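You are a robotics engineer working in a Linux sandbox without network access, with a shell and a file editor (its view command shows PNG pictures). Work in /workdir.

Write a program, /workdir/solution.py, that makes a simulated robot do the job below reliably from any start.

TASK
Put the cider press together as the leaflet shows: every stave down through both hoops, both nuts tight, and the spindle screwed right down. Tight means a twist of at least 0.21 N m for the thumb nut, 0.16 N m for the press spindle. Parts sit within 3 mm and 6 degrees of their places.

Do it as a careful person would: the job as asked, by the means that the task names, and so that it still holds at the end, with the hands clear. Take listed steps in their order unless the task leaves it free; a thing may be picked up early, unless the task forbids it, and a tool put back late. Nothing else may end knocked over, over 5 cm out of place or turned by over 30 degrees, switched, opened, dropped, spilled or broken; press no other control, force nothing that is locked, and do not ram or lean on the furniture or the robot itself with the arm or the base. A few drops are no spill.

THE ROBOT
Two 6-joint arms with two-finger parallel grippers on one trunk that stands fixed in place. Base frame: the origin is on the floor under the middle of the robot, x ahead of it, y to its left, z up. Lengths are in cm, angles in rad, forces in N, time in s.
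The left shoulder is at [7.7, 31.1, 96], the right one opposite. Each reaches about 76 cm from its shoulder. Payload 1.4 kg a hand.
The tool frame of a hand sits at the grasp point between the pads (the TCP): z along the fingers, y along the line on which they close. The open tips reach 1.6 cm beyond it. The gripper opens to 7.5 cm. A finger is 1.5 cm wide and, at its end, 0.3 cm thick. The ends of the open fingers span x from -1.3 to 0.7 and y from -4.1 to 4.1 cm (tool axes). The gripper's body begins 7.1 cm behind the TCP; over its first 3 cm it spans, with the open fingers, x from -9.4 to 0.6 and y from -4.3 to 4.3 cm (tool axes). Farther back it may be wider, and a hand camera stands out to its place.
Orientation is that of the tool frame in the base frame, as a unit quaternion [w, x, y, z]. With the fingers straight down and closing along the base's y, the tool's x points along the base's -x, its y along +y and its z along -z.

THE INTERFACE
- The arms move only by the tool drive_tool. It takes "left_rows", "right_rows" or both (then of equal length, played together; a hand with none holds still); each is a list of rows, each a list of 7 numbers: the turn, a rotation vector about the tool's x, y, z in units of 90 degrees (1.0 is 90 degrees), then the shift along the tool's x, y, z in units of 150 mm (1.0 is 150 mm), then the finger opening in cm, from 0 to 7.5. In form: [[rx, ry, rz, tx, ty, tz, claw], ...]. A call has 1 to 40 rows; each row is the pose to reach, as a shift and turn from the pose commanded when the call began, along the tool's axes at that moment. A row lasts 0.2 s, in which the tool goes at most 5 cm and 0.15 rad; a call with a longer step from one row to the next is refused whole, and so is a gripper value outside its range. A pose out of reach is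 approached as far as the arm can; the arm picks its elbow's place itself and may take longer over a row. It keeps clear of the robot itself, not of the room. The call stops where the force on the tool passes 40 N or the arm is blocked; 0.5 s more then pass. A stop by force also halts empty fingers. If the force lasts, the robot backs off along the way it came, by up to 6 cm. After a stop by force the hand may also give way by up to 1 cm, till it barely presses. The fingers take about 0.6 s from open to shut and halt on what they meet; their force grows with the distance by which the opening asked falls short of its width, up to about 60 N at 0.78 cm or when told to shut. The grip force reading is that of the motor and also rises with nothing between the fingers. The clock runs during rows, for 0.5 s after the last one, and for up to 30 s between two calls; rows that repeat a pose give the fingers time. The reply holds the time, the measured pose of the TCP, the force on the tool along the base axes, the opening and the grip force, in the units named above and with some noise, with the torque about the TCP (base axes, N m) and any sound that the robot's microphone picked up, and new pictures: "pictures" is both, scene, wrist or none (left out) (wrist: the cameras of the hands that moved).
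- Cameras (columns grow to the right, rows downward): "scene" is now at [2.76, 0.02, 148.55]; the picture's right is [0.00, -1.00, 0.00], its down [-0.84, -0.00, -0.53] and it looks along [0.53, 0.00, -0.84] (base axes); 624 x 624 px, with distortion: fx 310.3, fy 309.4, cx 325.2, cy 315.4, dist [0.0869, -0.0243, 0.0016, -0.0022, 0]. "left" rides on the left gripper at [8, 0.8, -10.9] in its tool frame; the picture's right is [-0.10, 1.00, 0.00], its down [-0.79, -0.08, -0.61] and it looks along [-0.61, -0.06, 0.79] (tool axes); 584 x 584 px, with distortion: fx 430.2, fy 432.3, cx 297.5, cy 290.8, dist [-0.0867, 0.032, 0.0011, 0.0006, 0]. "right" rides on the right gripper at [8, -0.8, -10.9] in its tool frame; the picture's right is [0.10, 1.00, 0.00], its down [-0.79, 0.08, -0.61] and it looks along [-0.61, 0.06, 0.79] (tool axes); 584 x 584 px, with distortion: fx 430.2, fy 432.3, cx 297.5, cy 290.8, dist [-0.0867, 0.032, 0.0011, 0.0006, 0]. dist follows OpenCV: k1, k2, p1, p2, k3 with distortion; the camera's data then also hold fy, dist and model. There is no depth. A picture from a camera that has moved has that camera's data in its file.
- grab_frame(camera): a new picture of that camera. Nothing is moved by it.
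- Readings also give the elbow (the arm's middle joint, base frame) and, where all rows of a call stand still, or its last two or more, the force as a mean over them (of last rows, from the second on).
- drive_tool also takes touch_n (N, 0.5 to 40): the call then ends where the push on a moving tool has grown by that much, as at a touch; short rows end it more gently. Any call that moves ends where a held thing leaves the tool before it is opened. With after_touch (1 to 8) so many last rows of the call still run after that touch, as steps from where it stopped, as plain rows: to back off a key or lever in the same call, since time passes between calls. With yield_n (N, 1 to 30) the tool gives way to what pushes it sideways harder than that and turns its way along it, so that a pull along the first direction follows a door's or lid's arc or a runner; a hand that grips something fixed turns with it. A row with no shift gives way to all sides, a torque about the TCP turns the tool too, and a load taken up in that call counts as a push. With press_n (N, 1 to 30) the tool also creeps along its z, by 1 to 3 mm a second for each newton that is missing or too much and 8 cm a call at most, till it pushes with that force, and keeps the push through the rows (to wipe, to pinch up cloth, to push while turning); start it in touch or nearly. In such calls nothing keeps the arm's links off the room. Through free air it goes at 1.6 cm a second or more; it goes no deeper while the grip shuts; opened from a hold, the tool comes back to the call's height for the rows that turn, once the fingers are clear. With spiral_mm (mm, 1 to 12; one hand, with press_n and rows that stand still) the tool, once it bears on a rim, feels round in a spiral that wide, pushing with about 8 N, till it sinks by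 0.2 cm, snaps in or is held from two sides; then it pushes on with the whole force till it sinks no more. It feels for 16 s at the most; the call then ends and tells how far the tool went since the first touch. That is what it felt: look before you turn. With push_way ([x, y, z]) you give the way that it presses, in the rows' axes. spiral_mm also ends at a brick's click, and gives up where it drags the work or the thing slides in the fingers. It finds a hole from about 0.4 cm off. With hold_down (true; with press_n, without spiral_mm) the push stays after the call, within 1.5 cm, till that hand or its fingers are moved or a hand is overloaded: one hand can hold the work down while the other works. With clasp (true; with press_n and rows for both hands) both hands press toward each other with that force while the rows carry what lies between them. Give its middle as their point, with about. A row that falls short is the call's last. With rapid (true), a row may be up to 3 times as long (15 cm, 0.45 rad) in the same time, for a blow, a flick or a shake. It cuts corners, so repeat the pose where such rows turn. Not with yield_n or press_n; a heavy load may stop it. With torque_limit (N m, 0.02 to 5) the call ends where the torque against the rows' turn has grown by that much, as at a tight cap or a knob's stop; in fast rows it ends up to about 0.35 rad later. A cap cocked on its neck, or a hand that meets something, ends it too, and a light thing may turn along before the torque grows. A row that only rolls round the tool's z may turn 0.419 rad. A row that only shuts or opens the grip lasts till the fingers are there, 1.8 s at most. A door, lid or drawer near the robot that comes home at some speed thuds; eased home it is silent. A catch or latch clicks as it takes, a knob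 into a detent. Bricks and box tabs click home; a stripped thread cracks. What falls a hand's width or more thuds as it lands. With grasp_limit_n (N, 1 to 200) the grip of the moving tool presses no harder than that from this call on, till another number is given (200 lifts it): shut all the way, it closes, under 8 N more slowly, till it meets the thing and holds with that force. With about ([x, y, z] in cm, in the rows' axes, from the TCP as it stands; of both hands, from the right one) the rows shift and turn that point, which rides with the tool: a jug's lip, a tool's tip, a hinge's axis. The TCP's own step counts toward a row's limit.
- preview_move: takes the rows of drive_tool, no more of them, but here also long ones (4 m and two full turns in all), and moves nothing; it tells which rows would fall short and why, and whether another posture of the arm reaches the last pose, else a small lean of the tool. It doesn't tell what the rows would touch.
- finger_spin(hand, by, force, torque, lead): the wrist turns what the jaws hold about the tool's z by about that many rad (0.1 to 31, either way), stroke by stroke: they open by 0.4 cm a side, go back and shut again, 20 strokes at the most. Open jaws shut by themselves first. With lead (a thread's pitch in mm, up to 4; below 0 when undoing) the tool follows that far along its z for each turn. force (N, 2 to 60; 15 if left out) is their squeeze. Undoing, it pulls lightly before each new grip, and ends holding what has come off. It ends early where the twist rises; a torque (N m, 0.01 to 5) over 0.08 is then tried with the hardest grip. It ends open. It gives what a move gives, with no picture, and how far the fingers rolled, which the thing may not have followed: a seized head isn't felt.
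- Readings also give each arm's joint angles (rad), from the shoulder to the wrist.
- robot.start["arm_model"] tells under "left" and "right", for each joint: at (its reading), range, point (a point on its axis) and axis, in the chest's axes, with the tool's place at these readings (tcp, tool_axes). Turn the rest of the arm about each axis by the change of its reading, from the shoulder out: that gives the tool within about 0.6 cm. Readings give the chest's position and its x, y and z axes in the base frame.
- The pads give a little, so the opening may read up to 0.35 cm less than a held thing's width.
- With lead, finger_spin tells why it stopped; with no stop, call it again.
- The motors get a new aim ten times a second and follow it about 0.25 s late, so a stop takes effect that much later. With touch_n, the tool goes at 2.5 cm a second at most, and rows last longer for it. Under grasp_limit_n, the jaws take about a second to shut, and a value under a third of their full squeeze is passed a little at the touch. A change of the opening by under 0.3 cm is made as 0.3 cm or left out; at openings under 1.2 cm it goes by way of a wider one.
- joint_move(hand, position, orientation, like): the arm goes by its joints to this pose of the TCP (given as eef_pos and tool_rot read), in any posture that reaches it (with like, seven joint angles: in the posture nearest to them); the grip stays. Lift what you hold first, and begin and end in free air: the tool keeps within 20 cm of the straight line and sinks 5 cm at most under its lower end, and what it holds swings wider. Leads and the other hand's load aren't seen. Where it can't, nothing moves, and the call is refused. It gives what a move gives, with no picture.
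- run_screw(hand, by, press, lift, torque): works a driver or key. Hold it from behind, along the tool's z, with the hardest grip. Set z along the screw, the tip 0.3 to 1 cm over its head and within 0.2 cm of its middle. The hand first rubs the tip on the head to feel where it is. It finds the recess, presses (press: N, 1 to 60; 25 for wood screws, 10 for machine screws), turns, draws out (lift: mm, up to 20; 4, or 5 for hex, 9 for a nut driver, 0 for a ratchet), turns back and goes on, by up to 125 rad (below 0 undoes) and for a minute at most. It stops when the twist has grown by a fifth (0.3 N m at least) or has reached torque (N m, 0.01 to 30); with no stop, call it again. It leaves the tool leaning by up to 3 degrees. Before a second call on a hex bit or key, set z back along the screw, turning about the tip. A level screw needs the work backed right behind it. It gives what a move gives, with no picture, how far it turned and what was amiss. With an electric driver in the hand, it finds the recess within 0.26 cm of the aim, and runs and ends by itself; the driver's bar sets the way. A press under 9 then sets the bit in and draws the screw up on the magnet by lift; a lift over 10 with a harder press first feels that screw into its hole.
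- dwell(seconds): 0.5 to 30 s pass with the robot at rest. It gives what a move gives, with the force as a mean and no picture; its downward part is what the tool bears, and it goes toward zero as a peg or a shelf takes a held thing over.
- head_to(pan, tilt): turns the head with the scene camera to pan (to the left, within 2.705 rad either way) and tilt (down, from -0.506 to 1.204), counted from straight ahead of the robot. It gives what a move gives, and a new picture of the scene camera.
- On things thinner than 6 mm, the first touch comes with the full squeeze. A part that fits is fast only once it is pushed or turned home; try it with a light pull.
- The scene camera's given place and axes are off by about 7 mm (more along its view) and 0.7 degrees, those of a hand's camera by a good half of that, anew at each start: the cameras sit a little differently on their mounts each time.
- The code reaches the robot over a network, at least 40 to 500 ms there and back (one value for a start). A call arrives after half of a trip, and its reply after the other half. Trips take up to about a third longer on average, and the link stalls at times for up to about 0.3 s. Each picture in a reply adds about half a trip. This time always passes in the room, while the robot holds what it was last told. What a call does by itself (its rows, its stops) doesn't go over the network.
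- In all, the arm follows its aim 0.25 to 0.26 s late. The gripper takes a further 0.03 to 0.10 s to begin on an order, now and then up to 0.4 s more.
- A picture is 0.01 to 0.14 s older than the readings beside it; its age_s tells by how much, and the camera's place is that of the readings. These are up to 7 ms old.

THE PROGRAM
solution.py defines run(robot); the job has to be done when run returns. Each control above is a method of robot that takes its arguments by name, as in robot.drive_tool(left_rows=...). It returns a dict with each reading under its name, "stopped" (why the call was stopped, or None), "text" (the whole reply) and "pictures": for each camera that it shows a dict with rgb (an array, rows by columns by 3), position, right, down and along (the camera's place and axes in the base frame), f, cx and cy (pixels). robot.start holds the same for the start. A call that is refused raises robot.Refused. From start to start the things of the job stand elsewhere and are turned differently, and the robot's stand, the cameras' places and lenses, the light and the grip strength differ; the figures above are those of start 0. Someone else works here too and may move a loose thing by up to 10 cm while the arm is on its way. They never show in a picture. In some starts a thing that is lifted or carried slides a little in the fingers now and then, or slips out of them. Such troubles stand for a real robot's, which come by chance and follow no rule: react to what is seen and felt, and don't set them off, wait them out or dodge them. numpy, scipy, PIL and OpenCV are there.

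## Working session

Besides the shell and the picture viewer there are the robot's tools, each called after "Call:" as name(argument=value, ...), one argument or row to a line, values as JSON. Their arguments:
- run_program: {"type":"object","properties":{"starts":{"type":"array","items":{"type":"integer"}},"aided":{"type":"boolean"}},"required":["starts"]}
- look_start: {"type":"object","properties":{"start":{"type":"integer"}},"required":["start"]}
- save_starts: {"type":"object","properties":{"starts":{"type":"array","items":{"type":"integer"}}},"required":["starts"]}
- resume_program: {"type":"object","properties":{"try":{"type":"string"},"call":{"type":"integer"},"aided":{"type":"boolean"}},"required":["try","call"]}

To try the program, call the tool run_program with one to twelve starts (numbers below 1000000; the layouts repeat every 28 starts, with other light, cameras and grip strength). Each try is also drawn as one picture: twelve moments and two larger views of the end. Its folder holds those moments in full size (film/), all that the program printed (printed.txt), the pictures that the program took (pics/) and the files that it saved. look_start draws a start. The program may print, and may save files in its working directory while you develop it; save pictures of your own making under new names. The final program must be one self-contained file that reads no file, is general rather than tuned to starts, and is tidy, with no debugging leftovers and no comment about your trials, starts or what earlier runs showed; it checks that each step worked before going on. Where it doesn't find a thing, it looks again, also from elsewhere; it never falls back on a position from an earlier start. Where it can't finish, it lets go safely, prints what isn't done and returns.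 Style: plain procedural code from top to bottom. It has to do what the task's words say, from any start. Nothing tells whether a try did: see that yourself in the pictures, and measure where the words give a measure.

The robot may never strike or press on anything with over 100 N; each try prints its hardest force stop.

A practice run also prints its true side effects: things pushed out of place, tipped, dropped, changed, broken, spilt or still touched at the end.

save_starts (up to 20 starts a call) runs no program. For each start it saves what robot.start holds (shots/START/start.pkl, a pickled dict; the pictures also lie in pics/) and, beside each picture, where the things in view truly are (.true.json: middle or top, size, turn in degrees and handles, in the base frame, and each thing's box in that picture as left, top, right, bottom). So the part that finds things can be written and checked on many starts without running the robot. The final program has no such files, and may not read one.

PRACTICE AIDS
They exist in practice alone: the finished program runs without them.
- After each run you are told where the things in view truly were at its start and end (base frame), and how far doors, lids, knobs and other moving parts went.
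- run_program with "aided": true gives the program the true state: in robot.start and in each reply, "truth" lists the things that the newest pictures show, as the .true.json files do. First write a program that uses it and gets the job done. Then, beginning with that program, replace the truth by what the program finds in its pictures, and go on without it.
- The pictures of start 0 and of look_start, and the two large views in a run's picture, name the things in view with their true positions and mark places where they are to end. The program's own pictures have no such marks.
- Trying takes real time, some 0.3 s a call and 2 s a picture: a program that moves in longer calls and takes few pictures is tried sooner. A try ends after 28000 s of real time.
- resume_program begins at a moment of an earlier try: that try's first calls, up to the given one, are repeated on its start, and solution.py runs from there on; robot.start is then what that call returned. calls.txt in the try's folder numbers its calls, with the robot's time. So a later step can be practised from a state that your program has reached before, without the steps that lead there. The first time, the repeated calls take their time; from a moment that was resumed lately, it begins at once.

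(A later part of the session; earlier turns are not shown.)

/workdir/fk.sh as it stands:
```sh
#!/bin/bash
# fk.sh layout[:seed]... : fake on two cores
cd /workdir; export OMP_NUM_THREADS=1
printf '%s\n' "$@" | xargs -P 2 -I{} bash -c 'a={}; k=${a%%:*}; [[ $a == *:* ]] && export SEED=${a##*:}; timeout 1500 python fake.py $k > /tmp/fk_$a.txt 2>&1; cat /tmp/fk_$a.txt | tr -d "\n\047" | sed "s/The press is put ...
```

```bash
cd /workdir; (./fk.sh 0:1 1:1 2:1 3:1 4:1 5:1 6:1 7:1 8:1 9:1 10:1 11:1 12:1 13:1 14:1 15:1 16:1 17:1 18:1 19:1 20:1 21:1 22:1 23:1 24:1 25:1 26:1 27:1 > f/all1.txt 2>&1 &) ; cat p/01_geometry.py p/02_shapes.py
```

```text
"""Assembles the cider press with both arms.

Lengths are in cm, angles in rad, and a pose is a 4 x 4 matrix. Every part is known as a few convex solids. Their edges are
fitted to the pictures, and one Kalman filter keeps the parts' poses together with the errors of the arms and cameras.
"""
import cv2
import numpy as np
from scipy.sparse.csgraph import dijkstra
from scipy.spatial import ConvexHull
from scipy.spatial.transform import Rotation

HANDS = ('left', 'right')
OTHER = {'left': 'right', 'right': 'left'}
SIDE = {'left': 1, 'right': -1}
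EX, EY, UP = np.eye(3)
TABLE = 74.
RANDOM = np.random.default_rng(0)
NOW = {}


# ---------------------------------------------------------------- geometry

def norm(v):
    return np.linalg.norm(v, axis=-1)


def unit(v):
    return v / (norm(v)[..., None] + 1e-12)


def rot(v):
    """Rotation matrices of rotation vectors."""
    v = np.asarray(v, float)
    half = norm(v)[..., None, None] / (2 * np.pi)
    K = np.cross(np.eye(3), v[..., None, :])
    return np.eye(3) + np.sinc(2 * half) * K + .5 * np.sinc(half) ** 2 * K @ K


def turn(axis, angle):
    return rot(np.multiply.outer(angle, axis))


def rotvec(R):
    return Rotation.from_matrix(R).as_rotvec()


def pose(R=np.eye(3), p=np.zeros(3)):
    T = np.zeros(np.broadcast_shapes(R.shape[:-2], np.shape(p)[:-1]) + (4, 4))
    T[..., :3, :3], T[..., :3, 3], T[..., 3, 3] = R, p, 1
    return T


def inv(T):
    return np.linalg.inv(T)


def carried(T, points):
    """Points given in the frames T, in the outer frame."""
    return np.asarray(points, float) @ np.swapaxes(T[..., :3, :3], -1, -2) + T[..., None, :3, 3]


def shifted(T, by):
    return pose(T[..., :3, :3], T[..., :3, 3] + by)


def raised(T, by):
    return shifted(T, np.multiply.outer(by, UP))


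def backed(T, by):
    return shifted(T, -by * T[..., :3, 2])


def swung(T, centre, angles):
    """T turned about the upright line through centre."""
    return pose(turn(UP, angles), centre) @ shifted(T, -centre)


def twisted(T, d):
    """T shifted by d[:3] and turned by d[3:] about its own origin, along the outer axes."""
    return pose(rot(d[..., 3:]) @ T[..., :3, :3], T[..., :3, 3] + d[..., :3])


def twist_to(A, B):
    return np.r_[B[:3, 3] - A[:3, 3], rotvec(B[:3, :3] @ A[:3, :3].T)]


def twist_at(origin, point):
    """Turns a twist about origin into the same twist about point."""
    M = np.eye(6)
    M[:3, 3:] = np.cross(np.eye(3), origin - point)
    return M


def both(R):
    return np.kron(np.eye(2), R)


def heading(v):
    return np.arctan2(v[..., 1], v[..., 0])


def wrapped(a, period=2 * np.pi):
    return (a + period / 2) % period - period / 2


def leaning(towards, tilt):
    """Tool axes with the fingers leaning from straight down towards a heading; they close level."""
    return turn(UP, towards) @ turn(EY, -np.asarray(tilt)) @ np.diag([-1., 1, -1])


def grid(*ranges):
    return [a.ravel() for a in np.meshgrid(*ranges, indexing='ij')]


# ---------------------------------------------------------------- the arms

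SHOULDER = {hand: np.array([6., 30. * SIDE[hand], 96.]) for hand in HANDS}
LINKS = np.array([26.4, 25.224, 7.4])
OUTSET, ELBOW_KINK = 2., .2402
TCP = np.array([4.4, 0, 16.63])
LIMITS = np.array([[-2.58, 2.58], [-1.535, 2.059], [.42, 3.054], [-1.535, 1.535], [-1.25, 1.25], [-2.059, 2.059]])
TIPS = 1.57


def chain(hand, q):
    """For joint angles q: the places of shoulder, elbow and both wrist joints, the wrist link's axes, and the tool's pose."""
    lean = np.cumsum(q[..., 1:4], -1) - [0, ELBOW_KINK, 0]
    base = turn(UP, q[..., 0])
    out = np.cumsum(np.insert(LINKS * np.sin(lean), 0, OUTSET, -1), -1)
    high = np.cumsum(np.insert(LINKS * np.cos(lean), 0, 0, -1), -1)
    points = SHOULDER[hand] + out[..., None] * base[..., None, :, 0] + high[..., None] * UP
    wrist = base @ turn(EY, lean[..., 2])
    R = wrist @ turn(EX, q[..., 4]) @ turn(UP, q[..., 5])
    return points, wrist, pose(R, points[..., 3, :] + R @ TCP)


def forward(hand, q):
    return chain(hand, q)[2]


def inverse(hand, T):
    """Joint angles for tool poses; beyond reach the elbow's angle falls below its limit."""
    R = T[..., :3, :3]
    w = T[..., :3, 3] - R @ TCP - SHOULDER[hand]
    M = turn(UP, -heading(w)) @ R
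    pitch = np.arctan2(M[..., 0, 2], M[..., 2, 2]) % (2 * np.pi)
    out, high = norm(w[..., :2]) - OUTSET - LINKS[2] * np.sin(pitch), w[..., 2] - LINKS[2] * np.cos(pitch)
    elbow = np.arccos(np.clip((out ** 2 + high ** 2 - LINKS[0] ** 2 - LINKS[1] ** 2) / (2 * LINKS[0] * LINKS[1]), -1, 1))
    upper = np.arctan2(out, high) - np.arctan2(LINKS[1] * np.sin(elbow), LINKS[0] + LINKS[1] * np.cos(elbow))
    elbow = elbow + ELBOW_KINK
    return np.stack([heading(w), upper, elbow, pitch - upper - elbow, -np.arcsin(np.clip(M[..., 1, 2], -1, 1)),
                     np.arctan2(M[..., 1, 0], M[..., 1, 1])], -1)


def slack(q):
    """How far joint angles are from their limits."""
    return np.minimum(q - LIMITS[:, 0], LIMITS[:, 1] - q).min(-1)


def joint_slopes(points, wrist, T):
    """The twist of the tool for a turn of each joint, as columns."""
    pitch = wrist[..., 1]
    axes = np.stack([0 * pitch + UP, pitch, pitch, pitch, wrist[..., 0], T[..., :3, 2]], -2)
    levers = T[..., None, :3, 3] - points[..., [0, 0, 1, 2, 3, 3], :]
    levers[..., 0, :] += OUTSET * np.cross(pitch, UP)
    return np.swapaxes(np.concatenate([np.cross(axes, levers), axes], -1), -1, -2)


def weight_torques(points, wrist, T, load):
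    """What the links and a load (kg) put on the four joints that bear them, in N m."""
    middles = (points[..., :-1, :] + points[..., 1:, :]) / 2
    centres = np.concatenate([middles, points[..., 3:, :] + 5 * T[..., None, :3, 2], T[..., None, :3, 3]], -2)
    masses = np.triu(np.tile([1.3, 1., .5, 1., load], (4, 1)))
    moments = masses @ centres - masses.sum(1)[:, None] * points
    return (np.cross(moments, -.0981 * UP) * np.swapaxes(wrist[..., [1, 1, 1, 0]], -1, -2)).sum(-1)


# ---------------------------------------------------------------- what the things look like

GREEN, RED, WOOD, BLACK, STEEL, BRASS, BROWN, HOLE, WHITE = range(9)
# brightness, red - green and blue - green of each paint, and how far its brightness can be trusted
PAINT = np.array([[150, -30, -35, .5], [110, 140, -5, .2], [150, 45, -45, .2], [45, 0, 0, 1], [170, 0, 0, 0],
                  [150, 30, -110, .2], [90, 35, -30, .5], [25, 5, -5, 1], [210, 0, 0, .5]], float)
ROD, ROD_TOP, FLOOR, HOOP_TOP, SLOT = 8.5, 18., 3., 6.2, 5.
BEAM_TOP, BUSH_TOP, SHAFT, KNOB = 1.74, 2.3, 6.55, 2.32


def rect(x0, x1, y0, y1, z):
    return [[x0, y0, z], [x1, y0, z], [x1, y1, z], [x0, y1, z]]


def box(x0, x1, y0, y1, z0, z1):
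    return rect(x0, x1, y0, y1, z0) + rect(x0, x1, y0, y1, z1)


def lathe(profile, x=0., y=0., n=20):
    k = 2 / (1 + np.cos(np.pi / n))
    return [[x + k * r * np.cos(a), y + k * r * np.sin(a), z] for r, z in profile for a in np.arange(n) * 2 * np.pi / n]


def tube(r, z0, z1, x=0., y=0., n=20):
    return lathe([(r, z0), (r, z1)], x, y, n)


def bore(r, z, x=0.):
    return tube(r, z - .01, z + .005, x, n=16)


def model(solids):
    """Joins convex solids [(points, paint)] into arrays of their corners, face planes and edges."""
    corners, planes, ends, normals, areas, count = [], [], [], [], [], 0
    for points, _ in solids:
        hull = ConvexHull(np.asarray(points, float))
        areas.append(hull.area)
        eq = hull.equations
        face = np.argmax(eq[:, :3] @ eq[:, :3].T > 1 - 1e-7, axis=1)
        edges = np.array([(tri[(k + 1) % 3], tri[(k + 2) % 3], face[i], face[j]) for i, tri in enumerate(hull.simplices)
                          for k, j in enumerate(hull.neighbors[i]) if j > i and face[i] != face[j]])
        corners.append(hull.points)
        planes.append(eq[np.unique(face)])
        ends.append(edges[:, :2] + count)
        normals.append(eq[edges[:, 2:], :3])
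        count += len(points)
    return dict(points=np.vstack(corners), npoints=np.array([len(c) for c in corners]), planes=np.vstack(planes),
                nplanes=np.array([len(p) for p in planes]), ends=np.vstack(ends), normals=np.vstack(normals),
                paint=np.array([paint for _, paint in solids]), corners=corners, areas=areas,
                middle=np.average([c.mean(0) for c in corners], 0, areas))


def pan_solids():
    red = [box(-11, 11, -8, 8, 2.4, FLOOR), box(-11, 11, 7.6, 8, FLOOR, 3.97), box(-1.5, 1.5, -10.8, -8, 2.4, FLOOR)]
    for s in (-1, 1):
        red += [box(s * 11, s * 10.6, -8, 8, FLOOR, 3.97), box(s * 11, s * 1.1, -8, -7.6, FLOOR, 3.97),
                box(s * 1.5, s * 1.1, -10.8, -8, FLOOR, 3.78)]
        red += [tube(.9, 0, 2.4, s * 9.26, y, 16) for y in (-6.25, 6.25)]
    rods = [lathe([(.39, FLOOR), (.39, ROD_TOP - .1), (.3, ROD_TOP)], x, 0, 16) for x in (-ROD, ROD)]
    return [(p, RED) for p in red] + [(p, STEEL) for p in rods]


def hoop_solids():
    k = np.tan(np.pi / 10)

    def bar(near, far, z):
        return [[r, s * r * k, z] for r in (near, far) for s in (-1, 1)]

    def web(half, z):
        side = np.array([[4.23, half, z], [5.79, half, z]])
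        return [*side, *(side * [1, -1, 1]) @ turn(UP, np.pi / 5).T, [5.79, 5.79 * k, z]]

    steel = []
    for low, top in ((0, 1.2), (5, HOOP_TOP)):
        sector = [bar(5.69, 6.02, low) + bar(5.69, 6.02, top - .1) + bar(5.79, 6.02, top),
                  bar(4.04, 4.33, low) + bar(4.04, 4.33, top - .1) + bar(4.04, 4.23, top),
                  web(1.23, low) + web(1.23, top - .1) + web(1.33, top)]
        steel += [np.array(p) @ turn(UP, i * np.pi / 5).T for i in range(10) for p in sector]
    steel += [np.array(box(5.83, 6.14, -.39, .39, 1.2, 5)) @ turn(UP, a).T for a in np.radians([54, 126, 234, 306])]
    steel += [box(s * 6.02, s * 9.8, -1.28, 1.28, 5.62, HOOP_TOP) for s in (-1, 1)]
    return [(p, STEEL) for p in steel] + [(bore(.49, HOOP_TOP, x), GREEN) for x in (-ROD, ROD)]


def finger_solids(s):
    cuts = [rect(back, front, 0, s * thick, z) for z, back, front, thick in
            ((TIPS, -.57, .58, .3), (-1.2, -2.7, .62, .75), (-4.2, -5.4, .65, 2.))]
    return [(cuts[0] + cuts[1], BLACK), (cuts[1] + cuts[2], BLACK)]


def palm_solids(s):
    return [(box(-9.4, .8, -5.5, 5.5, -8.6, -5.9), BLACK), (tube(2.9, -19, -8.6, -4.4, n=10), BLACK),
            (box(-2, 8.2, -.7 + .5 * s, .7 + .5 * s, -12.9, -11.6), BLACK), (box(7.8, 10.4, .8 * s - 1.3, .8 * s + 1.3, -13.6, -11.4), BLACK)]


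MODEL = {kind: model(solids) for kind, solids in dict(
    pan=pan_solids(),
    hoop=hoop_solids(),
    stave=[(box(-1.15, 1.15, -.6, .6, .2, 8.8) + box(-.95, .95, -.4, .4, 0, 9), WOOD)],
    rack=[(box(-12, 12, -4.8, 4.8, 0, 2.75), BROWN)],
    plunger=[(tube(3.9, 0, 1.5, n=32), WOOD), (tube(1.19, 1.5, 9.6), WOOD), (tube(1.19, 9.6, 10.5), STEEL)],
    sleeve=[(tube(.98, 0, 5.6), BLACK), (bore(.5, 5.6), HOLE), (bore(.5, .005), HOLE)],
    nut=[(lathe([(1.49, .6), (1.49, 1.52), (1.42, 1.6)], n=24), BRASS), (tube(1., 0, .6), BRASS), (bore(.46, 1.6), HOLE)],
    beam=[(box(-10, 10, -1.6, 1.6, 0, BEAM_TOP), RED), (tube(1.2, BEAM_TOP, BUSH_TOP), BRASS), (bore(.8, BUSH_TOP), HOLE),
          (bore(.49, BEAM_TOP, -ROD), HOLE), (bore(.49, BEAM_TOP, ROD), HOLE)],
    spindle=[(lathe([(.37, 0), (.47, .1), (.47, 2.3)], n=16), STEEL), (tube(.58, 2.3, SHAFT, n=16), STEEL),
             (tube(KNOB - .03, SHAFT + .03, SHAFT + 1.53, n=24), BLACK)],
    block=[(box(-3, 3, -3, 3, 0, 3.3), BROWN), (bore(.66, 3.3), HOLE)],
    leaflet=[(np.array(box(0, .3, -20.8, 20.8, 0, 29.4)) @ turn(EY, .515).T, WHITE)],
    trunk=[(box(-8, 17.5, -44, 44, 70, 86), BLACK)] + [(tube(6.5, 86, 101, 6, y, 8), BLACK) for y in (-30, 30)],
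    wrist=[(box(-9.5, -2.9, -3, 3, -3, 3), BLACK), (box(-6, 3.3, -3.3, 3.3, -10.7, -3), BLACK)],
    link=[(box(-3.6, 3.6, -3.4, 3.4, -2, 26), WHITE)]).items()}
FINGER = {s: model(finger_solids(s)) for s in (-1, 1)}
KNUCKLE = {s: model([(box(-7, .7, 0, s * 2.3, -6.8, -4.2), BLACK)]) for s in (-1, 1)}
PALM = {hand: model(palm_solids(SIDE[hand])) for hand in HANDS}
ROUND = ('plunger', 'sleeve', 'nut', 'spindle')
# How well a thing that is in its place fits its outline, compared with the others.
CRISP = dict(spindle=.55, hoop=.8, nut=.85, pan=1.15)
MASS = dict(hoop=.4, stave=.02, plunger=.1, sleeve=.03, beam=.3, nut=.06, spindle=.06)

# For keeping clear, a thing is a few upright prisms: x, y, bottom, top, half length, half width, corner radius, wall.
BULK = {kind: np.array([[*p, 0, 0][:7] + [p[7] if len(p) > 7 else 99] for p in prisms], float) for kind, prisms in dict(
    pan=[(0, 0, 0, FLOOR, 11, 8), (0, 0, FLOOR, 4, 11, 8, 0, .4), (0, -9.4, 2.4, 3.8, 1.5, 1.4),
         (-ROD, 0, FLOOR, ROD_TOP, 0, 0, .4), (ROD, 0, FLOOR, ROD_TOP, 0, 0, .4)],
    hoop=[(0, 0, 0, HOOP_TOP, 0, 0, 6.15, 2.05), (-7.9, 0, 5.6, HOOP_TOP, 1.9, 1.3), (7.9, 0, 5.6, HOOP_TOP, 1.9, 1.3)],
    stave=[(0, 0, 0, 9, 1.15, .6)],
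    rack=[(0, 0, 0, 2.75, 12, 4.8)],
    plunger=[(0, 0, 0, 1.5, 0, 0, 3.9), (0, 0, 1.5, 10.5, 0, 0, 1.2)],
    sleeve=[(0, 0, 0, 5.6, 0, 0, 1)],
    nut=[(0, 0, 0, 1.6, 0, 0, 1.5)],
    beam=[(0, 0, 0, BEAM_TOP - .2, 10, 1.6), (0, 0, 1, BUSH_TOP, 0, 0, 1.2)],
    spindle=[(0, 0, 0, SHAFT, 0, 0, .6), (0, 0, SHAFT, SHAFT + 1.56, 0, 0, KNOB)],
    block=[(0, 0, 0, 3.3, 3, 3)],
    leaflet=[(x, 0, 0, top, 2.5, 21) for x, top in ((2.5, 9), (7.5, 18), (12.5, 26))],
    press=[(0, 0, 0, 4, 11, 8), (0, 0, 4, 12, 0, 0, 6.2), (0, 0, 4, 18.4, 10, 1.6)],
    trunk=[(5, 0, 0, 87, 12.5, 44), (-2.5, 0, 0, 160, 0, 0, 4.5)]).items()}


def skin(prisms, step=1.5):
    """Points spread over the sides of prisms."""
    points = []
    for x, y, bottom, top, a, b, r, _ in prisms:
        if r:
            ring = r * turn(UP, np.linspace(0, 2 * np.pi, int(2 * np.pi * r / step) + 4, endpoint=False))[:, :2, 0]
        else:
            ring = np.transpose(grid(np.linspace(-a, a, int(2 * a / step) + 2), np.linspace(-b, b, int(2 * b / step) + 2)))
            ring = ring[(np.abs(ring) == [a, b]).any(1)]
        points += [[x + u, y + v, z] for u, v in ring for z in np.linspace(bottom, top, int((top - bottom) / step / 1.5) + 2)]
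    return np.array(points)


def hand_balls(hand):
    """Balls that fill a hand, in its tool frame: x, y, z, radius, and the side to which the opening moves them."""
    balls = []
    for z, back, r in ((1.42, -.6, .16), (.8, -1.15, .21), (0, -1.8, .28), (-.8, -2.4, .35), (-1.7, -3.15, .48),
                       (-2.7, -4.1, .7), (-3.8, -5.1, .95), (-5.2, -7.2, 1.15), (-6.2, -9.4, 1.15)):
        for x in np.linspace(back + r, .62 - r, int((.62 - back - 2 * r) / max(.9, 1.8 * r)) + 2):
            balls += [(x, s * r, z, r, s) for s in (-1, 1)]
    balls += [(x, y, -7.4, 1.45, 0) for x, y in zip(*grid(np.linspace(-8.1, -.5, 4), np.linspace(-3.8, 3.8, 4)))]
    balls += [(-4.4, 0, z, 3.2, 0) for z in (-10.5, -13.5, -16.6)]
    balls += [(x, .5 * SIDE[hand], -12.2, 1., 0) for x in np.arange(-1, 7.5, 1.3)]
    return np.array(balls + [(9., .8 * SIDE[hand], -12.2, 1.65, 0)])


SKIN = {kind: skin(prisms) for kind, prisms in BULK.items() if kind != 'trunk'}
BALLS = {hand: hand_balls(hand) for hand in HANDS}
```

```bash
cd /workdir; cat p/04_belief.py p/05_moves.py
```

```text
# ---------------------------------------------------------------- what is believed about arms, cameras and things

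# An arm's errors: of its base, its joints' zeros, their give under weight, the load, the tool, a rest that wanders,
# a shift of the tool that comes about through the joints, and the log of the most that a joint adds for that shift.
BASE, ZEROS, GIVE, LOAD, TOOL, WANDER, SHIFT, MOST = np.split(np.arange(33), [6, 12, 16, 17, 23, 29, 32])
AT = {'left': np.arange(33), 'right': 33 + np.arange(33), 'scene': 66 + np.arange(6)}
STATE = np.zeros(72)
COV = np.zeros((72 + 6 * 24,) * 2)
THINGS = []
PIVOT = pose(p=[45, 0, 80])
WANDERS = np.repeat([.075, .0025], 3)
MOUNT = {hand: pose(turn(EY, -.6595) @ turn(UP, np.pi / 2), [8, .8 * SIDE[hand], -11]) for hand in HANDS}
for _hand in HANDS:
    MOUNT[_hand][:3, :3] = turn(UP, .0977 * SIDE[_hand]) @ MOUNT[_hand][:3, :3]


def spread(shift, angle, lift=None, lean=None):
    """Covariance of a twist; lift and lean, where given, hold for the height and for turns about level axes."""
    lift, lean = shift if lift is None else lift, angle if lean is None else lean
    return np.diag([shift, shift, lift, lean, lean, angle]) ** 2


def begin(robot):
    NOW.update(robot=robot, command={}, opening={}, calm={}, reading={}, walls=[], ghosts=[], table=None, green=False, tint={})
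    THINGS.clear()
    COV[:], STATE[:] = 0, 0
    bases = np.r_[AT['left'][BASE], AT['right'][BASE]]
    COV[np.ix_(bases, bases)] = np.kron(np.ones((2, 2)), spread(.6, .009))
    COV[np.ix_(AT['scene'], AT['scene'])] = spread(.7, .012)
    for hand in HANDS:
        STATE[AT[hand][np.r_[BASE[4], GIVE, SHIFT, MOST]]] = -.015, .0006, .002, .008, .02, .3, 0, .5, np.log(.16)
        L = np.diag(np.r_[[.2] * 3, [.004] * 3, [.012] * 3, .06, .04, .05, .001, .004, .005, .008, 0,
                          [.08] * 3, [.004] * 3, WANDERS, .35, .4, .3, .25])
        # The shift undoes most of what the wrist's zeros do to the tool's place.
        L[SHIFT] += np.array([[24.6, 0, 0], [0, 9, -5], [-3.2, 0, 0]]) @ L[ZEROS[3:]]
        COV[np.ix_(AT[hand], AT[hand])] += L @ L.T
    take_readings(robot.start)
    for hand in HANDS:
        NOW['command'][hand], NOW['opening'][hand], NOW['calm'][hand] = NOW['reading'][hand], 7.5, 0


def take_readings(reply):
    NOW['reply'] = reply
    for hand in HANDS:
        T = pose(Rotation.from_quat(np.roll(reply[hand + '_tool_rot'], -1)).as_matrix(), reply[hand + '_eef_pos'])
        way = twist_to(NOW['reading'].get(hand, T), T)
        fade(hand, np.exp(-norm(way[:3]) / 12 - norm(way[3:]) / .8))
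        NOW['reading'][hand] = T


def fade(hand, share):
    """Keeps only a share of what is known about an arm's wandering error."""
    at = AT[hand][WANDER]
    STATE[at] *= share
    COV[at] *= share
    COV[:, at] *= share
    COV[at, at] += (1 - share ** 2) * WANDERS ** 2


def width(hand):
    return NOW['reply'][hand + '_gripper_width']


def droop(hand, q, x):
    """How far the joints truly are from the readings q."""
    links = chain(hand, np.maximum(q, [-9, -9, .3, -9, -9, -9]))
    nudge = np.linalg.solve(joint_slopes(*links), np.broadcast_to(np.r_[x[SHIFT], 0, 0, 0], q.shape)[..., None])[..., 0]
    nudge /= (1 + (np.abs(nudge).max(-1, keepdims=True) / np.exp(x[MOST])) ** 8) ** (1 / 8)
    return x[ZEROS] + nudge + np.insert(x[GIVE] * weight_torques(*links, x[LOAD][0]), [0, 4], 0, -1)


def tool(hand, x=None):
    """Where the tool truly is."""
    x = STATE[AT[hand]] if x is None else x
    q = inverse(hand, NOW['reading'][hand])
    T = twisted(PIVOT, x[BASE]) @ inv(PIVOT) @ forward(hand, q + droop(hand, q, x)) @ twisted(np.eye(4), x[TOOL])
    return twisted(T, x[WANDER])


def angles_for(hand, T, rounds=5):
    """The joint readings at which the tool truly is at T."""
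    x = STATE[AT[hand]]
    q = bare = inverse(hand, PIVOT @ inv(twisted(PIVOT, x[BASE])) @ twisted(T, -x[WANDER]) @ inv(twisted(np.eye(4), x[TOOL])))
    for _ in range(rounds):
        q = bare - droop(hand, q, x)
    return q


def ease(hand, T):
    return slack(angles_for(hand, T, 2))


def tool_slopes(hand, point):
    """How the twist, about point, of what rides on a tool depends on the state."""
    x, H = STATE[AT[hand]], np.zeros((6, len(COV)))
    T = tool(hand)
    H[:, AT[hand]] = twist_at(T[:3, 3], point) @ np.transpose([twist_to(T, tool(hand, x + e)) for e in 1e-4 * np.eye(len(x))]) / 1e-4
    return H


def new_thing(kind, T=np.eye(4), on=None):
    THINGS.append(dict(kind=kind, at=len(STATE) + 6 * len(THINGS) + np.arange(6), T=T, on=on, hand=None, seat=None,
                       lost=True, was=None, checked=False, tries=0))
    return THINGS[-1]


def settle_thing(thing, T, cov, on=None, hand=None):
    """Believes a thing to be at T, forgetting all else about it. One that is on another shares that one's errors;
    for one in a hand, T is in the tool's frame."""
    at = thing['at']
    COV[at], COV[:, at] = 0, 0
    if on:
        M = twist_at(on['T'][:3, 3], T[:3, 3])
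        COV[at] = M @ COV[on['at']]
        COV[:, at] = COV[:, on['at']] @ M.T
    thing.update(T=T, on=on, hand=hand, lost=False)
    M = twist_at(pivot(thing), T[:3, 3])
    COV[np.ix_(at, at)] += M @ cov @ M.T


def pivot(thing):
    """The point about which a thing is likely to turn: the grip if it is held, else its middle."""
    return UP if thing['hand'] else carried(thing['T'], [MODEL[thing['kind']]['middle']])[0]


def of_kind(kind):
    return [thing for thing in THINGS if thing['kind'] == kind]


def with_riders(thing):
    return [thing] + [rider for other in THINGS if other['on'] is thing for rider in with_riders(other)]


def base_of(thing):
    return base_of(thing['on']) if thing['on'] else thing


def press():
    return with_riders(of_kind('pan')[0])


def held(hand):
    return next((thing for thing in THINGS if thing['hand'] == hand), None)


def where(thing):
    return tool(thing['hand']) @ thing['T'] if thing['hand'] else thing['T']


def doubt(thing, cov):
    """Allows for a thing having moved, together with all that is on it."""
    M = np.zeros((len(COV), 6))
    for other in with_riders(thing):
        M[other['at']] = twist_at(pivot(thing), other['T'][:3, 3])
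    COV[:] += M @ cov @ M.T


def thing_slopes(thing):
    hand = thing['hand']
    H = tool_slopes(hand, where(thing)[:3, 3]) if hand else np.zeros((6, len(COV)))
    H[:, thing['at']] = both(tool(hand)[:3, :3]) if hand else np.eye(6)
    if thing['kind'] in ROUND:
        axis = where(thing)[:3, 2]
        H[3:] -= np.outer(axis, axis) @ H[3:]
    return H


def camera_pose(cam):
    if cam['name'] == 'scene':
        return cam['given'] @ twisted(np.eye(4), STATE[AT['scene']])
    return tool(cam['name']) @ MOUNT[cam['name']]


def camera_slopes(cam):
    if cam['name'] != 'scene':
        return tool_slopes(cam['name'], cam['T'][:3, 3])
    H = np.zeros((6, len(COV)))
    H[:, AT['scene']] = both(cam['T'][:3, :3])
    return H


def snap(name):
    cam = camera(name, NOW['robot'].grab_frame(camera=name)['pictures'][name])
    cam['T'] = camera_pose(cam)
    return cam


def hand_bodies(hand, T):
    jaws = {s: T @ pose(p=s * EY * width(hand) / 2) for s in (-1, 1)}
    return [(part[s], jaws[s]) for part in (FINGER, KNUCKLE) for s in (-1, 1)] + [(PALM[hand], T)]


def arm_bodies(hand):
    T = tool(hand)
    points, wrist, _ = chain(hand, inverse(hand, T))
    ways = unit(np.diff(points[:3], axis=0))
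    links = [pose(np.c_[np.cross(wrist[:, 1], way), wrist[:, 1], way], start) for start, way in zip(points, ways)]
    return hand_bodies(hand, T) + [(MODEL['wrist'], pose(wrist, points[3]))] + [(MODEL['link'], link) for link in links]


def bodies_of(things):
    return [(MODEL[thing['kind']], where(thing)) for thing in things]


def others_than(group):
    return [thing for thing in THINGS if not thing['lost'] and not any(thing is member for member in group)]


def lose(thing):
    for other in with_riders(thing):
        other['lost'] = True
    thing.update(was=(thing['T'], thing['on']), on=None, seat=None)


def lost_things():
    return [thing for thing in THINGS if thing['lost'] and not thing['on']]


def set_load(hand, mass):
    at = AT[hand][LOAD]
    COV[at], COV[:, at] = 0, 0
    STATE[at], COV[at, at] = mass, (mass / 2) ** 2


def check_loads():
    """Breaks off the work if a part has slipped out of a hand; that part is then lost somewhere below it."""
    for hand in HANDS:
        thing = held(hand)
        if thing and NOW['opening'][hand] == 0 and width(hand) < thing['across'] - .6:
            low = carried(where(thing), SKIN[thing['kind']])[:, 2].min()
            settle_thing(thing, raised(where(thing), TABLE - low), spread(1., .1))
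            lose(thing)
            set_load(hand, 0.)
            trace('SLIPPED', thing['kind'], thing['T'][:3, 3], low - TABLE, width(hand))
            raise InterruptedError('the ' + thing['kind'] + ' has slipped out')


def fits(things, least):
    """Tells whether some things, taken together, fitted the pictures in which they were last looked for."""
    points = [thing['points'] for thing in things]
    return sum(points) >= 10 and np.average([thing['worth'] for thing in things], weights=points) >= least


def see(cams, teams, company=()):
    """Fits teams [(things, least worth)], and some company, to fresh pictures, and believes the result if each team fits.

    Each thing's 'points' and 'worth' then tell how much of its outline showed and how well that fitted.
    """
    group = list({id(thing): thing for things, _ in [*teams, (company, 0)] for thing in things}.values())
    for cam in cams:
        cam['T'] = camera_pose(cam)
    H = np.vstack([camera_slopes(cam) for cam in cams] + [thing_slopes(thing) for thing in group])
    blur = np.tile([.015, .015, .015, .0008, .0008, .0008], len(cams) + len(group))
    values, vectors = np.linalg.eigh(H @ COV @ H.T + np.diag(blur ** 2))
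    still, arms = bodies_of(others_than(group)), {hand: arm_bodies(hand) for hand in HANDS}

    def rest(cam, T):
        if cam['name'] == 'scene':
            return still + arms['left'] + arms['right']
        return still + arms[OTHER[cam['name']]] + hand_bodies(cam['name'], T @ inv(MOUNT[cam['name']]))[:5]

    crisp = np.array([CRISP.get(thing['kind'], 1) for thing in group])
    u, told, points, worth = match(cams, bodies_of(group), rest, vectors * np.sqrt(values), .26 * crisp)
    worth /= crisp
    for thing, n, w in zip(group, points, worth):
        thing.update(points=n, worth=w)
    trace_see(cams, group, points, worth, u)
    if not all(fits(*team) for team in teams):
        return False
    K = COV @ H.T @ (vectors / np.sqrt(values))
    change = K @ u
    COV[:] -= K @ (np.eye(len(u)) - np.linalg.inv(np.eye(len(u)) + told)) @ K.T
    COV[:] = (COV + COV.T) / 2
    STATE[:] += change[:len(STATE)]
    for thing in THINGS:
        thing['T'] = twisted(thing['T'], change[thing['at']])
    trace_belief(group)
    return True


def see_anew(cams, doubts, teams, company=()):
    """Like see, but allows for things having moved by [(thing, covariance)]."""
    before = COV.copy()
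    for thing, cov in doubts:
        doubt(thing, cov)
    seen = see(cams, teams, company)
    if not seen:
        COV[:] = before
    return seen


def fit_mount(cams, start):
    """Finds how a hand's camera sits on its mount, from the open fingers in its pictures."""
    hand = cams[0]['name']
    bodies = hand_bodies(hand, np.eye(4))
    L = np.vstack([np.sqrt(spread(.35, .004))] * len(cams) + [np.zeros((12, 6))])
    u = match([dict(cam, T=start) for cam in cams], bodies[:2], lambda cam, T: bodies[2:], L)[0]
    MOUNT[hand] = twisted(start, L[:6] @ u)


# ---------------------------------------------------------------- keeping clear

def standing(skip=()):
    """All that stands about, as [(prisms, pose)].

    A lost thing may be anywhere near its last place, and ghosts are what a plan has to leave room for.
    """
    things = [(BULK[thing['kind']], thing['T']) for thing in others_than(skip) if not thing['hand']]
    for thing in THINGS:
        if thing['lost'] and thing['was'] and not thing['on']:
            corners = carried(thing['T'], MODEL[thing['kind']]['points']) - pivot(thing)
            things.append((np.array([[0, 0, -30, corners[:, 2].max(), 0, 0, norm(corners[:, :2]).max() + 5, 99]]), pose(p=pivot(thing))))
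    return things + NOW['walls'] + NOW['ghosts'] + [(BULK['trunk'], np.eye(4))]


def obstacles(skip=()):
    return prism_set(standing(skip))


def prism_set(placed):
    prisms = np.vstack([p for p, _ in placed])
    frames = np.array([T @ pose(p=[x, y, (bottom + top) / 2]) for p, T in placed for x, y, bottom, top in p[:, :4]])
    half = np.c_[prisms[:, 4:6] + prisms[:, 6:7], (prisms[:, 3] - prisms[:, 2]) / 2]
    return dict(prisms=prisms, frames=frames, half=half, extent=(np.abs(frames[:, :3, :3]) @ half[..., None])[..., 0])


def gaps(points, radii, room, far=3.):
    """The gap between balls and the nearest prism of room, counted up to far."""
    P, r = points.reshape(-1, 3), np.broadcast_to(radii, points.shape[:-1]).ravel()
    gap = np.full(len(P), far)
    for prism, frame, half, extent in zip(room['prisms'], room['frames'], room['half'], room['extent']):
        near = np.flatnonzero(P[:, 2] - r < frame[2, 3] + extent[2] + far)
        near = near[(np.abs(P[near, :2] - frame[:2, 3]) < extent[:2] + far + r[near, None]).all(1)]
        if len(near):
            local = np.abs((P[near] - frame[:3, 3]) @ frame[:3, :3])
            out = local[:, :2] - prism[4:6]
            side = norm(np.maximum(out, 0)) + np.minimum(out.max(1), 0) - prism[6]
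            out = np.c_[np.maximum(side, -side - prism[7]), local[:, 2] - half[2]]
            gap[near] = np.minimum(gap[near], norm(np.maximum(out, 0)) + np.minimum(out.max(1), 0) - r[near])
    return gap.reshape(points.shape[:-1])


def arm_balls(hand, T, opening):
    """Balls that fill hand, wrist and forearm with the tool at the poses T."""
    balls = BALLS[hand]
    points, wrist, _ = chain(hand, inverse(hand, T))
    own = balls[:, :3] + np.multiply.outer(opening, balls[:, 4:] * EY / 2)
    joint = carried(pose(wrist, points[..., 3, :]), [[-6.3, 0, 0], [-3.5, 0, -6], [0, 0, -7.4]])
    forearm = points[..., 2:3, :] + (points[..., 1:2, :] - points[..., 2:3, :]) * np.linspace(.2, 1, 5)[:, None]
    return np.concatenate([carried(T, own), joint, forearm], -2), np.r_[balls[:, 3], 4, 3.3, 4, [4.2] * 5]


def clearance(hand, T, opening, room, cargo=None, partner=None):
    """The least gap that the arm, and points that it carries, keep with the tool at the poses T."""
    points, radii = arm_balls(hand, T, opening)
    if cargo is not None:
        points, radii = np.concatenate([points, carried(T, cargo)], -2), np.r_[radii, np.zeros(len(cargo))]
    gap = np.minimum(gaps(points, radii, room), points[..., 2] - radii - TABLE).min(-1)
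    if partner is not None:
        theirs, sizes = partner
        coarse = (radii > .9) | (np.arange(len(radii)) % 4 == 0)
        points, radii = points[..., coarse, :], radii[coarse]
        apart = norm(points)[..., None] ** 2 + norm(theirs) ** 2 - 2 * points @ theirs.T
        gap = np.minimum(gap, (np.sqrt(np.maximum(apart, 0)) - radii[:, None] - sizes).min((-1, -2)) - 2)
    return gap


def cargo_of(hand):
    thing = held(hand)
    return carried(thing['T'], SKIN[thing['kind']]) if thing else None


def as_partner(hand, poses=None):
    """Balls that fill an arm where it is, or at each of some poses."""
    poses = tool(hand)[None] if poses is None else poses
    points, radii = arm_balls(hand, poses, width(hand))
    coarse = (radii > .9) | (np.arange(len(radii)) % 4 == 0)
    points, radii = points[:, coarse].reshape(-1, 3), np.tile(radii[coarse], len(poses))
    if held(hand):
        cargo = carried(poses, cargo_of(hand)).reshape(-1, 3)
        points, radii = np.vstack([points, cargo]), np.r_[radii, np.zeros(len(cargo))]
    return points, radii


def route(hand, goal, opening):
    """Tool poses between which the arm gets to goal by its joints without touching anything, or None."""
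    start, room, cargo, partner = tool(hand), obstacles(), cargo_of(hand), as_partner(OTHER[hand])
    ends = np.array([start, goal])
    near_ends = np.minimum(clearance(hand, ends, opening, room, cargo, partner), 1.5) - .15
    vias = [raised(backed(T, back), up) for T in ends for back, up in ((0, 3), (0, 7), (0, 12), (0, 17), (5, 0), (5, 5), (10, 4), (7, 11))]
    middle = inverse(hand, ends)[:, 0]
    for count in (12, 60):
        towards = RANDOM.uniform(middle.min() - .3, middle.max() + .3, count)
        places = SHOULDER[hand] + turn(UP, towards)[:, :, 0] * RANDOM.uniform(26, 56, (count, 1)) + UP * RANDOM.uniform(2, 20, (count, 1))
        extra = pose(leaning(towards + RANDOM.normal(0, .5, count), RANDOM.uniform(.5, 1.3, count)), places)
        nodes = np.concatenate([np.array(vias), extra])
        nodes = nodes[ease(hand, nodes) > .03]
        nodes = np.concatenate([ends, nodes[clearance(hand, nodes, opening, room, cargo, partner) > 1.5]])
        q = inverse(hand, nodes)
        cost = norm((q[:, None] - q) * [45, 35, 30, 22, 22, 22]) + 4
        free = set()
        while True:
            before = dijkstra(cost, indices=0, return_predecessors=True)[1]
            if before[1] < 0:
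                break
            path = [1]
            while path[0]:
                path.insert(0, before[path[0]])
            for a, b in zip(path, path[1:]):
                if (a, b) not in free:
                    T = forward(hand, np.linspace(q[a], q[b], int(cost[a, b] / 1.5)))
                    away = norm(T[:, None, :3, 3] - ends[:, :3, 3])
                    if (clearance(hand, T, opening, room, cargo, partner) < np.minimum((near_ends + .2 * away).min(1), 1.5)).any():
                        cost[a, b] = cost[b, a] = 0
                        break
                    free.add((a, b))
            else:
                return nodes[path]
    return None


# ---------------------------------------------------------------- moving

def paced(at, step, angle=.13):
    """Poses at(0..1), a row apart, that start and end gently."""
    for n in range(1, 400):
        speed = np.minimum(np.minimum(np.arange(n), np.arange(n)[::-1]) + 1, 3)
        T = at(np.r_[0, np.cumsum(speed) / speed.sum()])
        turns = norm(rotvec(T[1:, :3, :3] @ np.swapaxes(T[:-1, :3, :3], 1, 2)))
        if norm(np.diff(T[:, :3, 3], axis=0)).max() <= step and turns.max() <= angle:
            return list(T[1:])


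def straight(A, B, step=1.5):
    return paced(lambda s: twisted(A, np.outer(s, twist_to(A, B))), step)


def rows_for(hand, commands, opening):
    D = inv(NOW['command'][hand]) @ commands
    return np.c_[rotvec(D[:, :3, :3]) / (np.pi / 2), D[:, :3, 3] / 15, np.full(len(D), opening)].tolist()


def play(commands, free=True, **options):
    """Plays commanded poses {hand: poses}. Returns why the robot stopped on the way, if it did."""
    for k in range(0, max(len(T) for T in commands.values()), 40):
        rows = {hand + '_rows': rows_for(hand, T[k:k + 40], NOW['opening'][hand]) for hand, T in commands.items()}
        reply = NOW['robot'].drive_tool(**rows, **options)
        take_readings(reply)
        stopped = reply['stopped'] or next((key for key in reply if 'out of reach' in key), None)
        for hand, T in commands.items():
            last = T[k:k + 40][-1]
            NOW['calm'][hand] = 0 if stopped else NOW['calm'][hand] + free
            trust = 1 if stopped else free * max(1 / (NOW['calm'][hand] + 1), .12)
            NOW['command'][hand] = twisted(last, trust * twist_to(last, NOW['reading'][hand]))
        trace_play(commands, reply, stopped, options)
        check_loads()
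        if stopped:
            return stopped
    return None


def commands_for(hand, poses, angle=.147):
    """The commands that truly bring the tool to poses; they leave the present command in small steps."""
    T = np.concatenate([NOW['command'][hand][None], forward(hand, angles_for(hand, np.array(poses)))])
    return np.array([row for A, B in zip(T, T[1:]) for row in paced(lambda s: twisted(A, np.outer(s, twist_to(A, B))), 4.8, angle)])


def aimed(hand):
    """Where the tool would truly be if it were just where it was told to go."""
    return tool(hand) @ inv(NOW['reading'][hand]) @ NOW['command'][hand]


def glide(hand, goal, step=1.5, **options):
    """Moves the tool in a straight line."""
    return play({hand: commands_for(hand, straight(aimed(hand), goal, step) + [goal])}, **options)


def set_jaws(hand, opening, **options):
    NOW['opening'][hand] = opening
    return play({hand: np.array([NOW['command'][hand]] * 2)}, free=False, **options)


def withdraw(hand):
    """Takes the fingers away from what is between or beside them."""
    start, room = aimed(hand), obstacles()
    ways = np.array([backed(start, 4.5), raised(backed(start, 2.5), 2.5), raised(start, 4.5), backed(start, 3.)])
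    steps = np.array([twisted(start, np.outer([.2, .4, .7, 1], twist_to(start, T))) for T in ways])
    gap = clearance(hand, steps, width(hand), room, partner=as_partner(OTHER[hand]))
    worth = np.minimum(gap.min(1), .25) * 4 + .2 * np.minimum(gap[:, -1], 1.5) + 200 * np.minimum(ease(hand, steps).min(1) - .02, 0)
    glide(hand, ways[worth.argmax()], 1.)


def park_poses(hand):
    towards, out, high = grid(SIDE[hand] * np.array([.95, .6, .2, -.3]), [30, 25], [6, 12])
    return pose(leaning(towards, .45), SHOULDER[hand] + turn(UP, towards)[:, :, 0] * out[:, None] + UP * high[:, None])


def make_way(hand, partner):
    """Parks an arm if it is near balls that the other one is going to fill."""
    room, opening = obstacles(), width(hand)
    if clearance(hand, tool(hand), opening, room, partner=partner) >= min(clearance(hand, tool(hand), opening, room), 1.5):
        return
    poses = park_poses(hand)
    poses = poses[(ease(hand, poses) > .05) & (clearance(hand, poses, opening, room, partner=partner) > 1.5)]
    if not any(travel(hand, T, ask=False) for T in poses):
        raise RuntimeError('the arms are in each other\'s way')


def travel(hand, goal, opening=None, then=(), ask=True):
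    """Takes the tool to goal round all obstacles, with room for the poses that it will then take. Tells whether it got there."""
    opening = NOW['opening'][hand] if opening is None else opening
    widest = width(hand) if held(hand) else max(opening, width(hand))
    if ease(hand, goal) < 0:
        return False
    if not held(hand) and clearance(hand, tool(hand), widest, obstacles()) < .3:
        withdraw(hand)
    if ask:
        make_way(OTHER[hand], as_partner(hand, np.array([goal, *then])))
    path = route(hand, goal, widest)
    if path is None and ask and travel(OTHER[hand], park_poses(OTHER[hand])[0], ask=False):
        path = route(hand, goal, widest)
    if path is None:
        return False
    q = inverse(hand, path)
    poses = [T for a, b in zip(q, q[1:]) for T in paced(lambda s: forward(hand, a + np.outer(s, b - a)), 3.5 if held(hand) else 4.4)]
    NOW['opening'][hand] = opening
    return not play({hand: commands_for(hand, poses + [goal])})


def park():
    """Takes both hands up and aside."""
    for hand in HANDS:
        poses = park_poses(hand)
        if norm(twist_to(poses[0], tool(hand))) > 1:
            any(travel(hand, T, None if held(hand) else 7.5, ask=False) for T in poses)
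```

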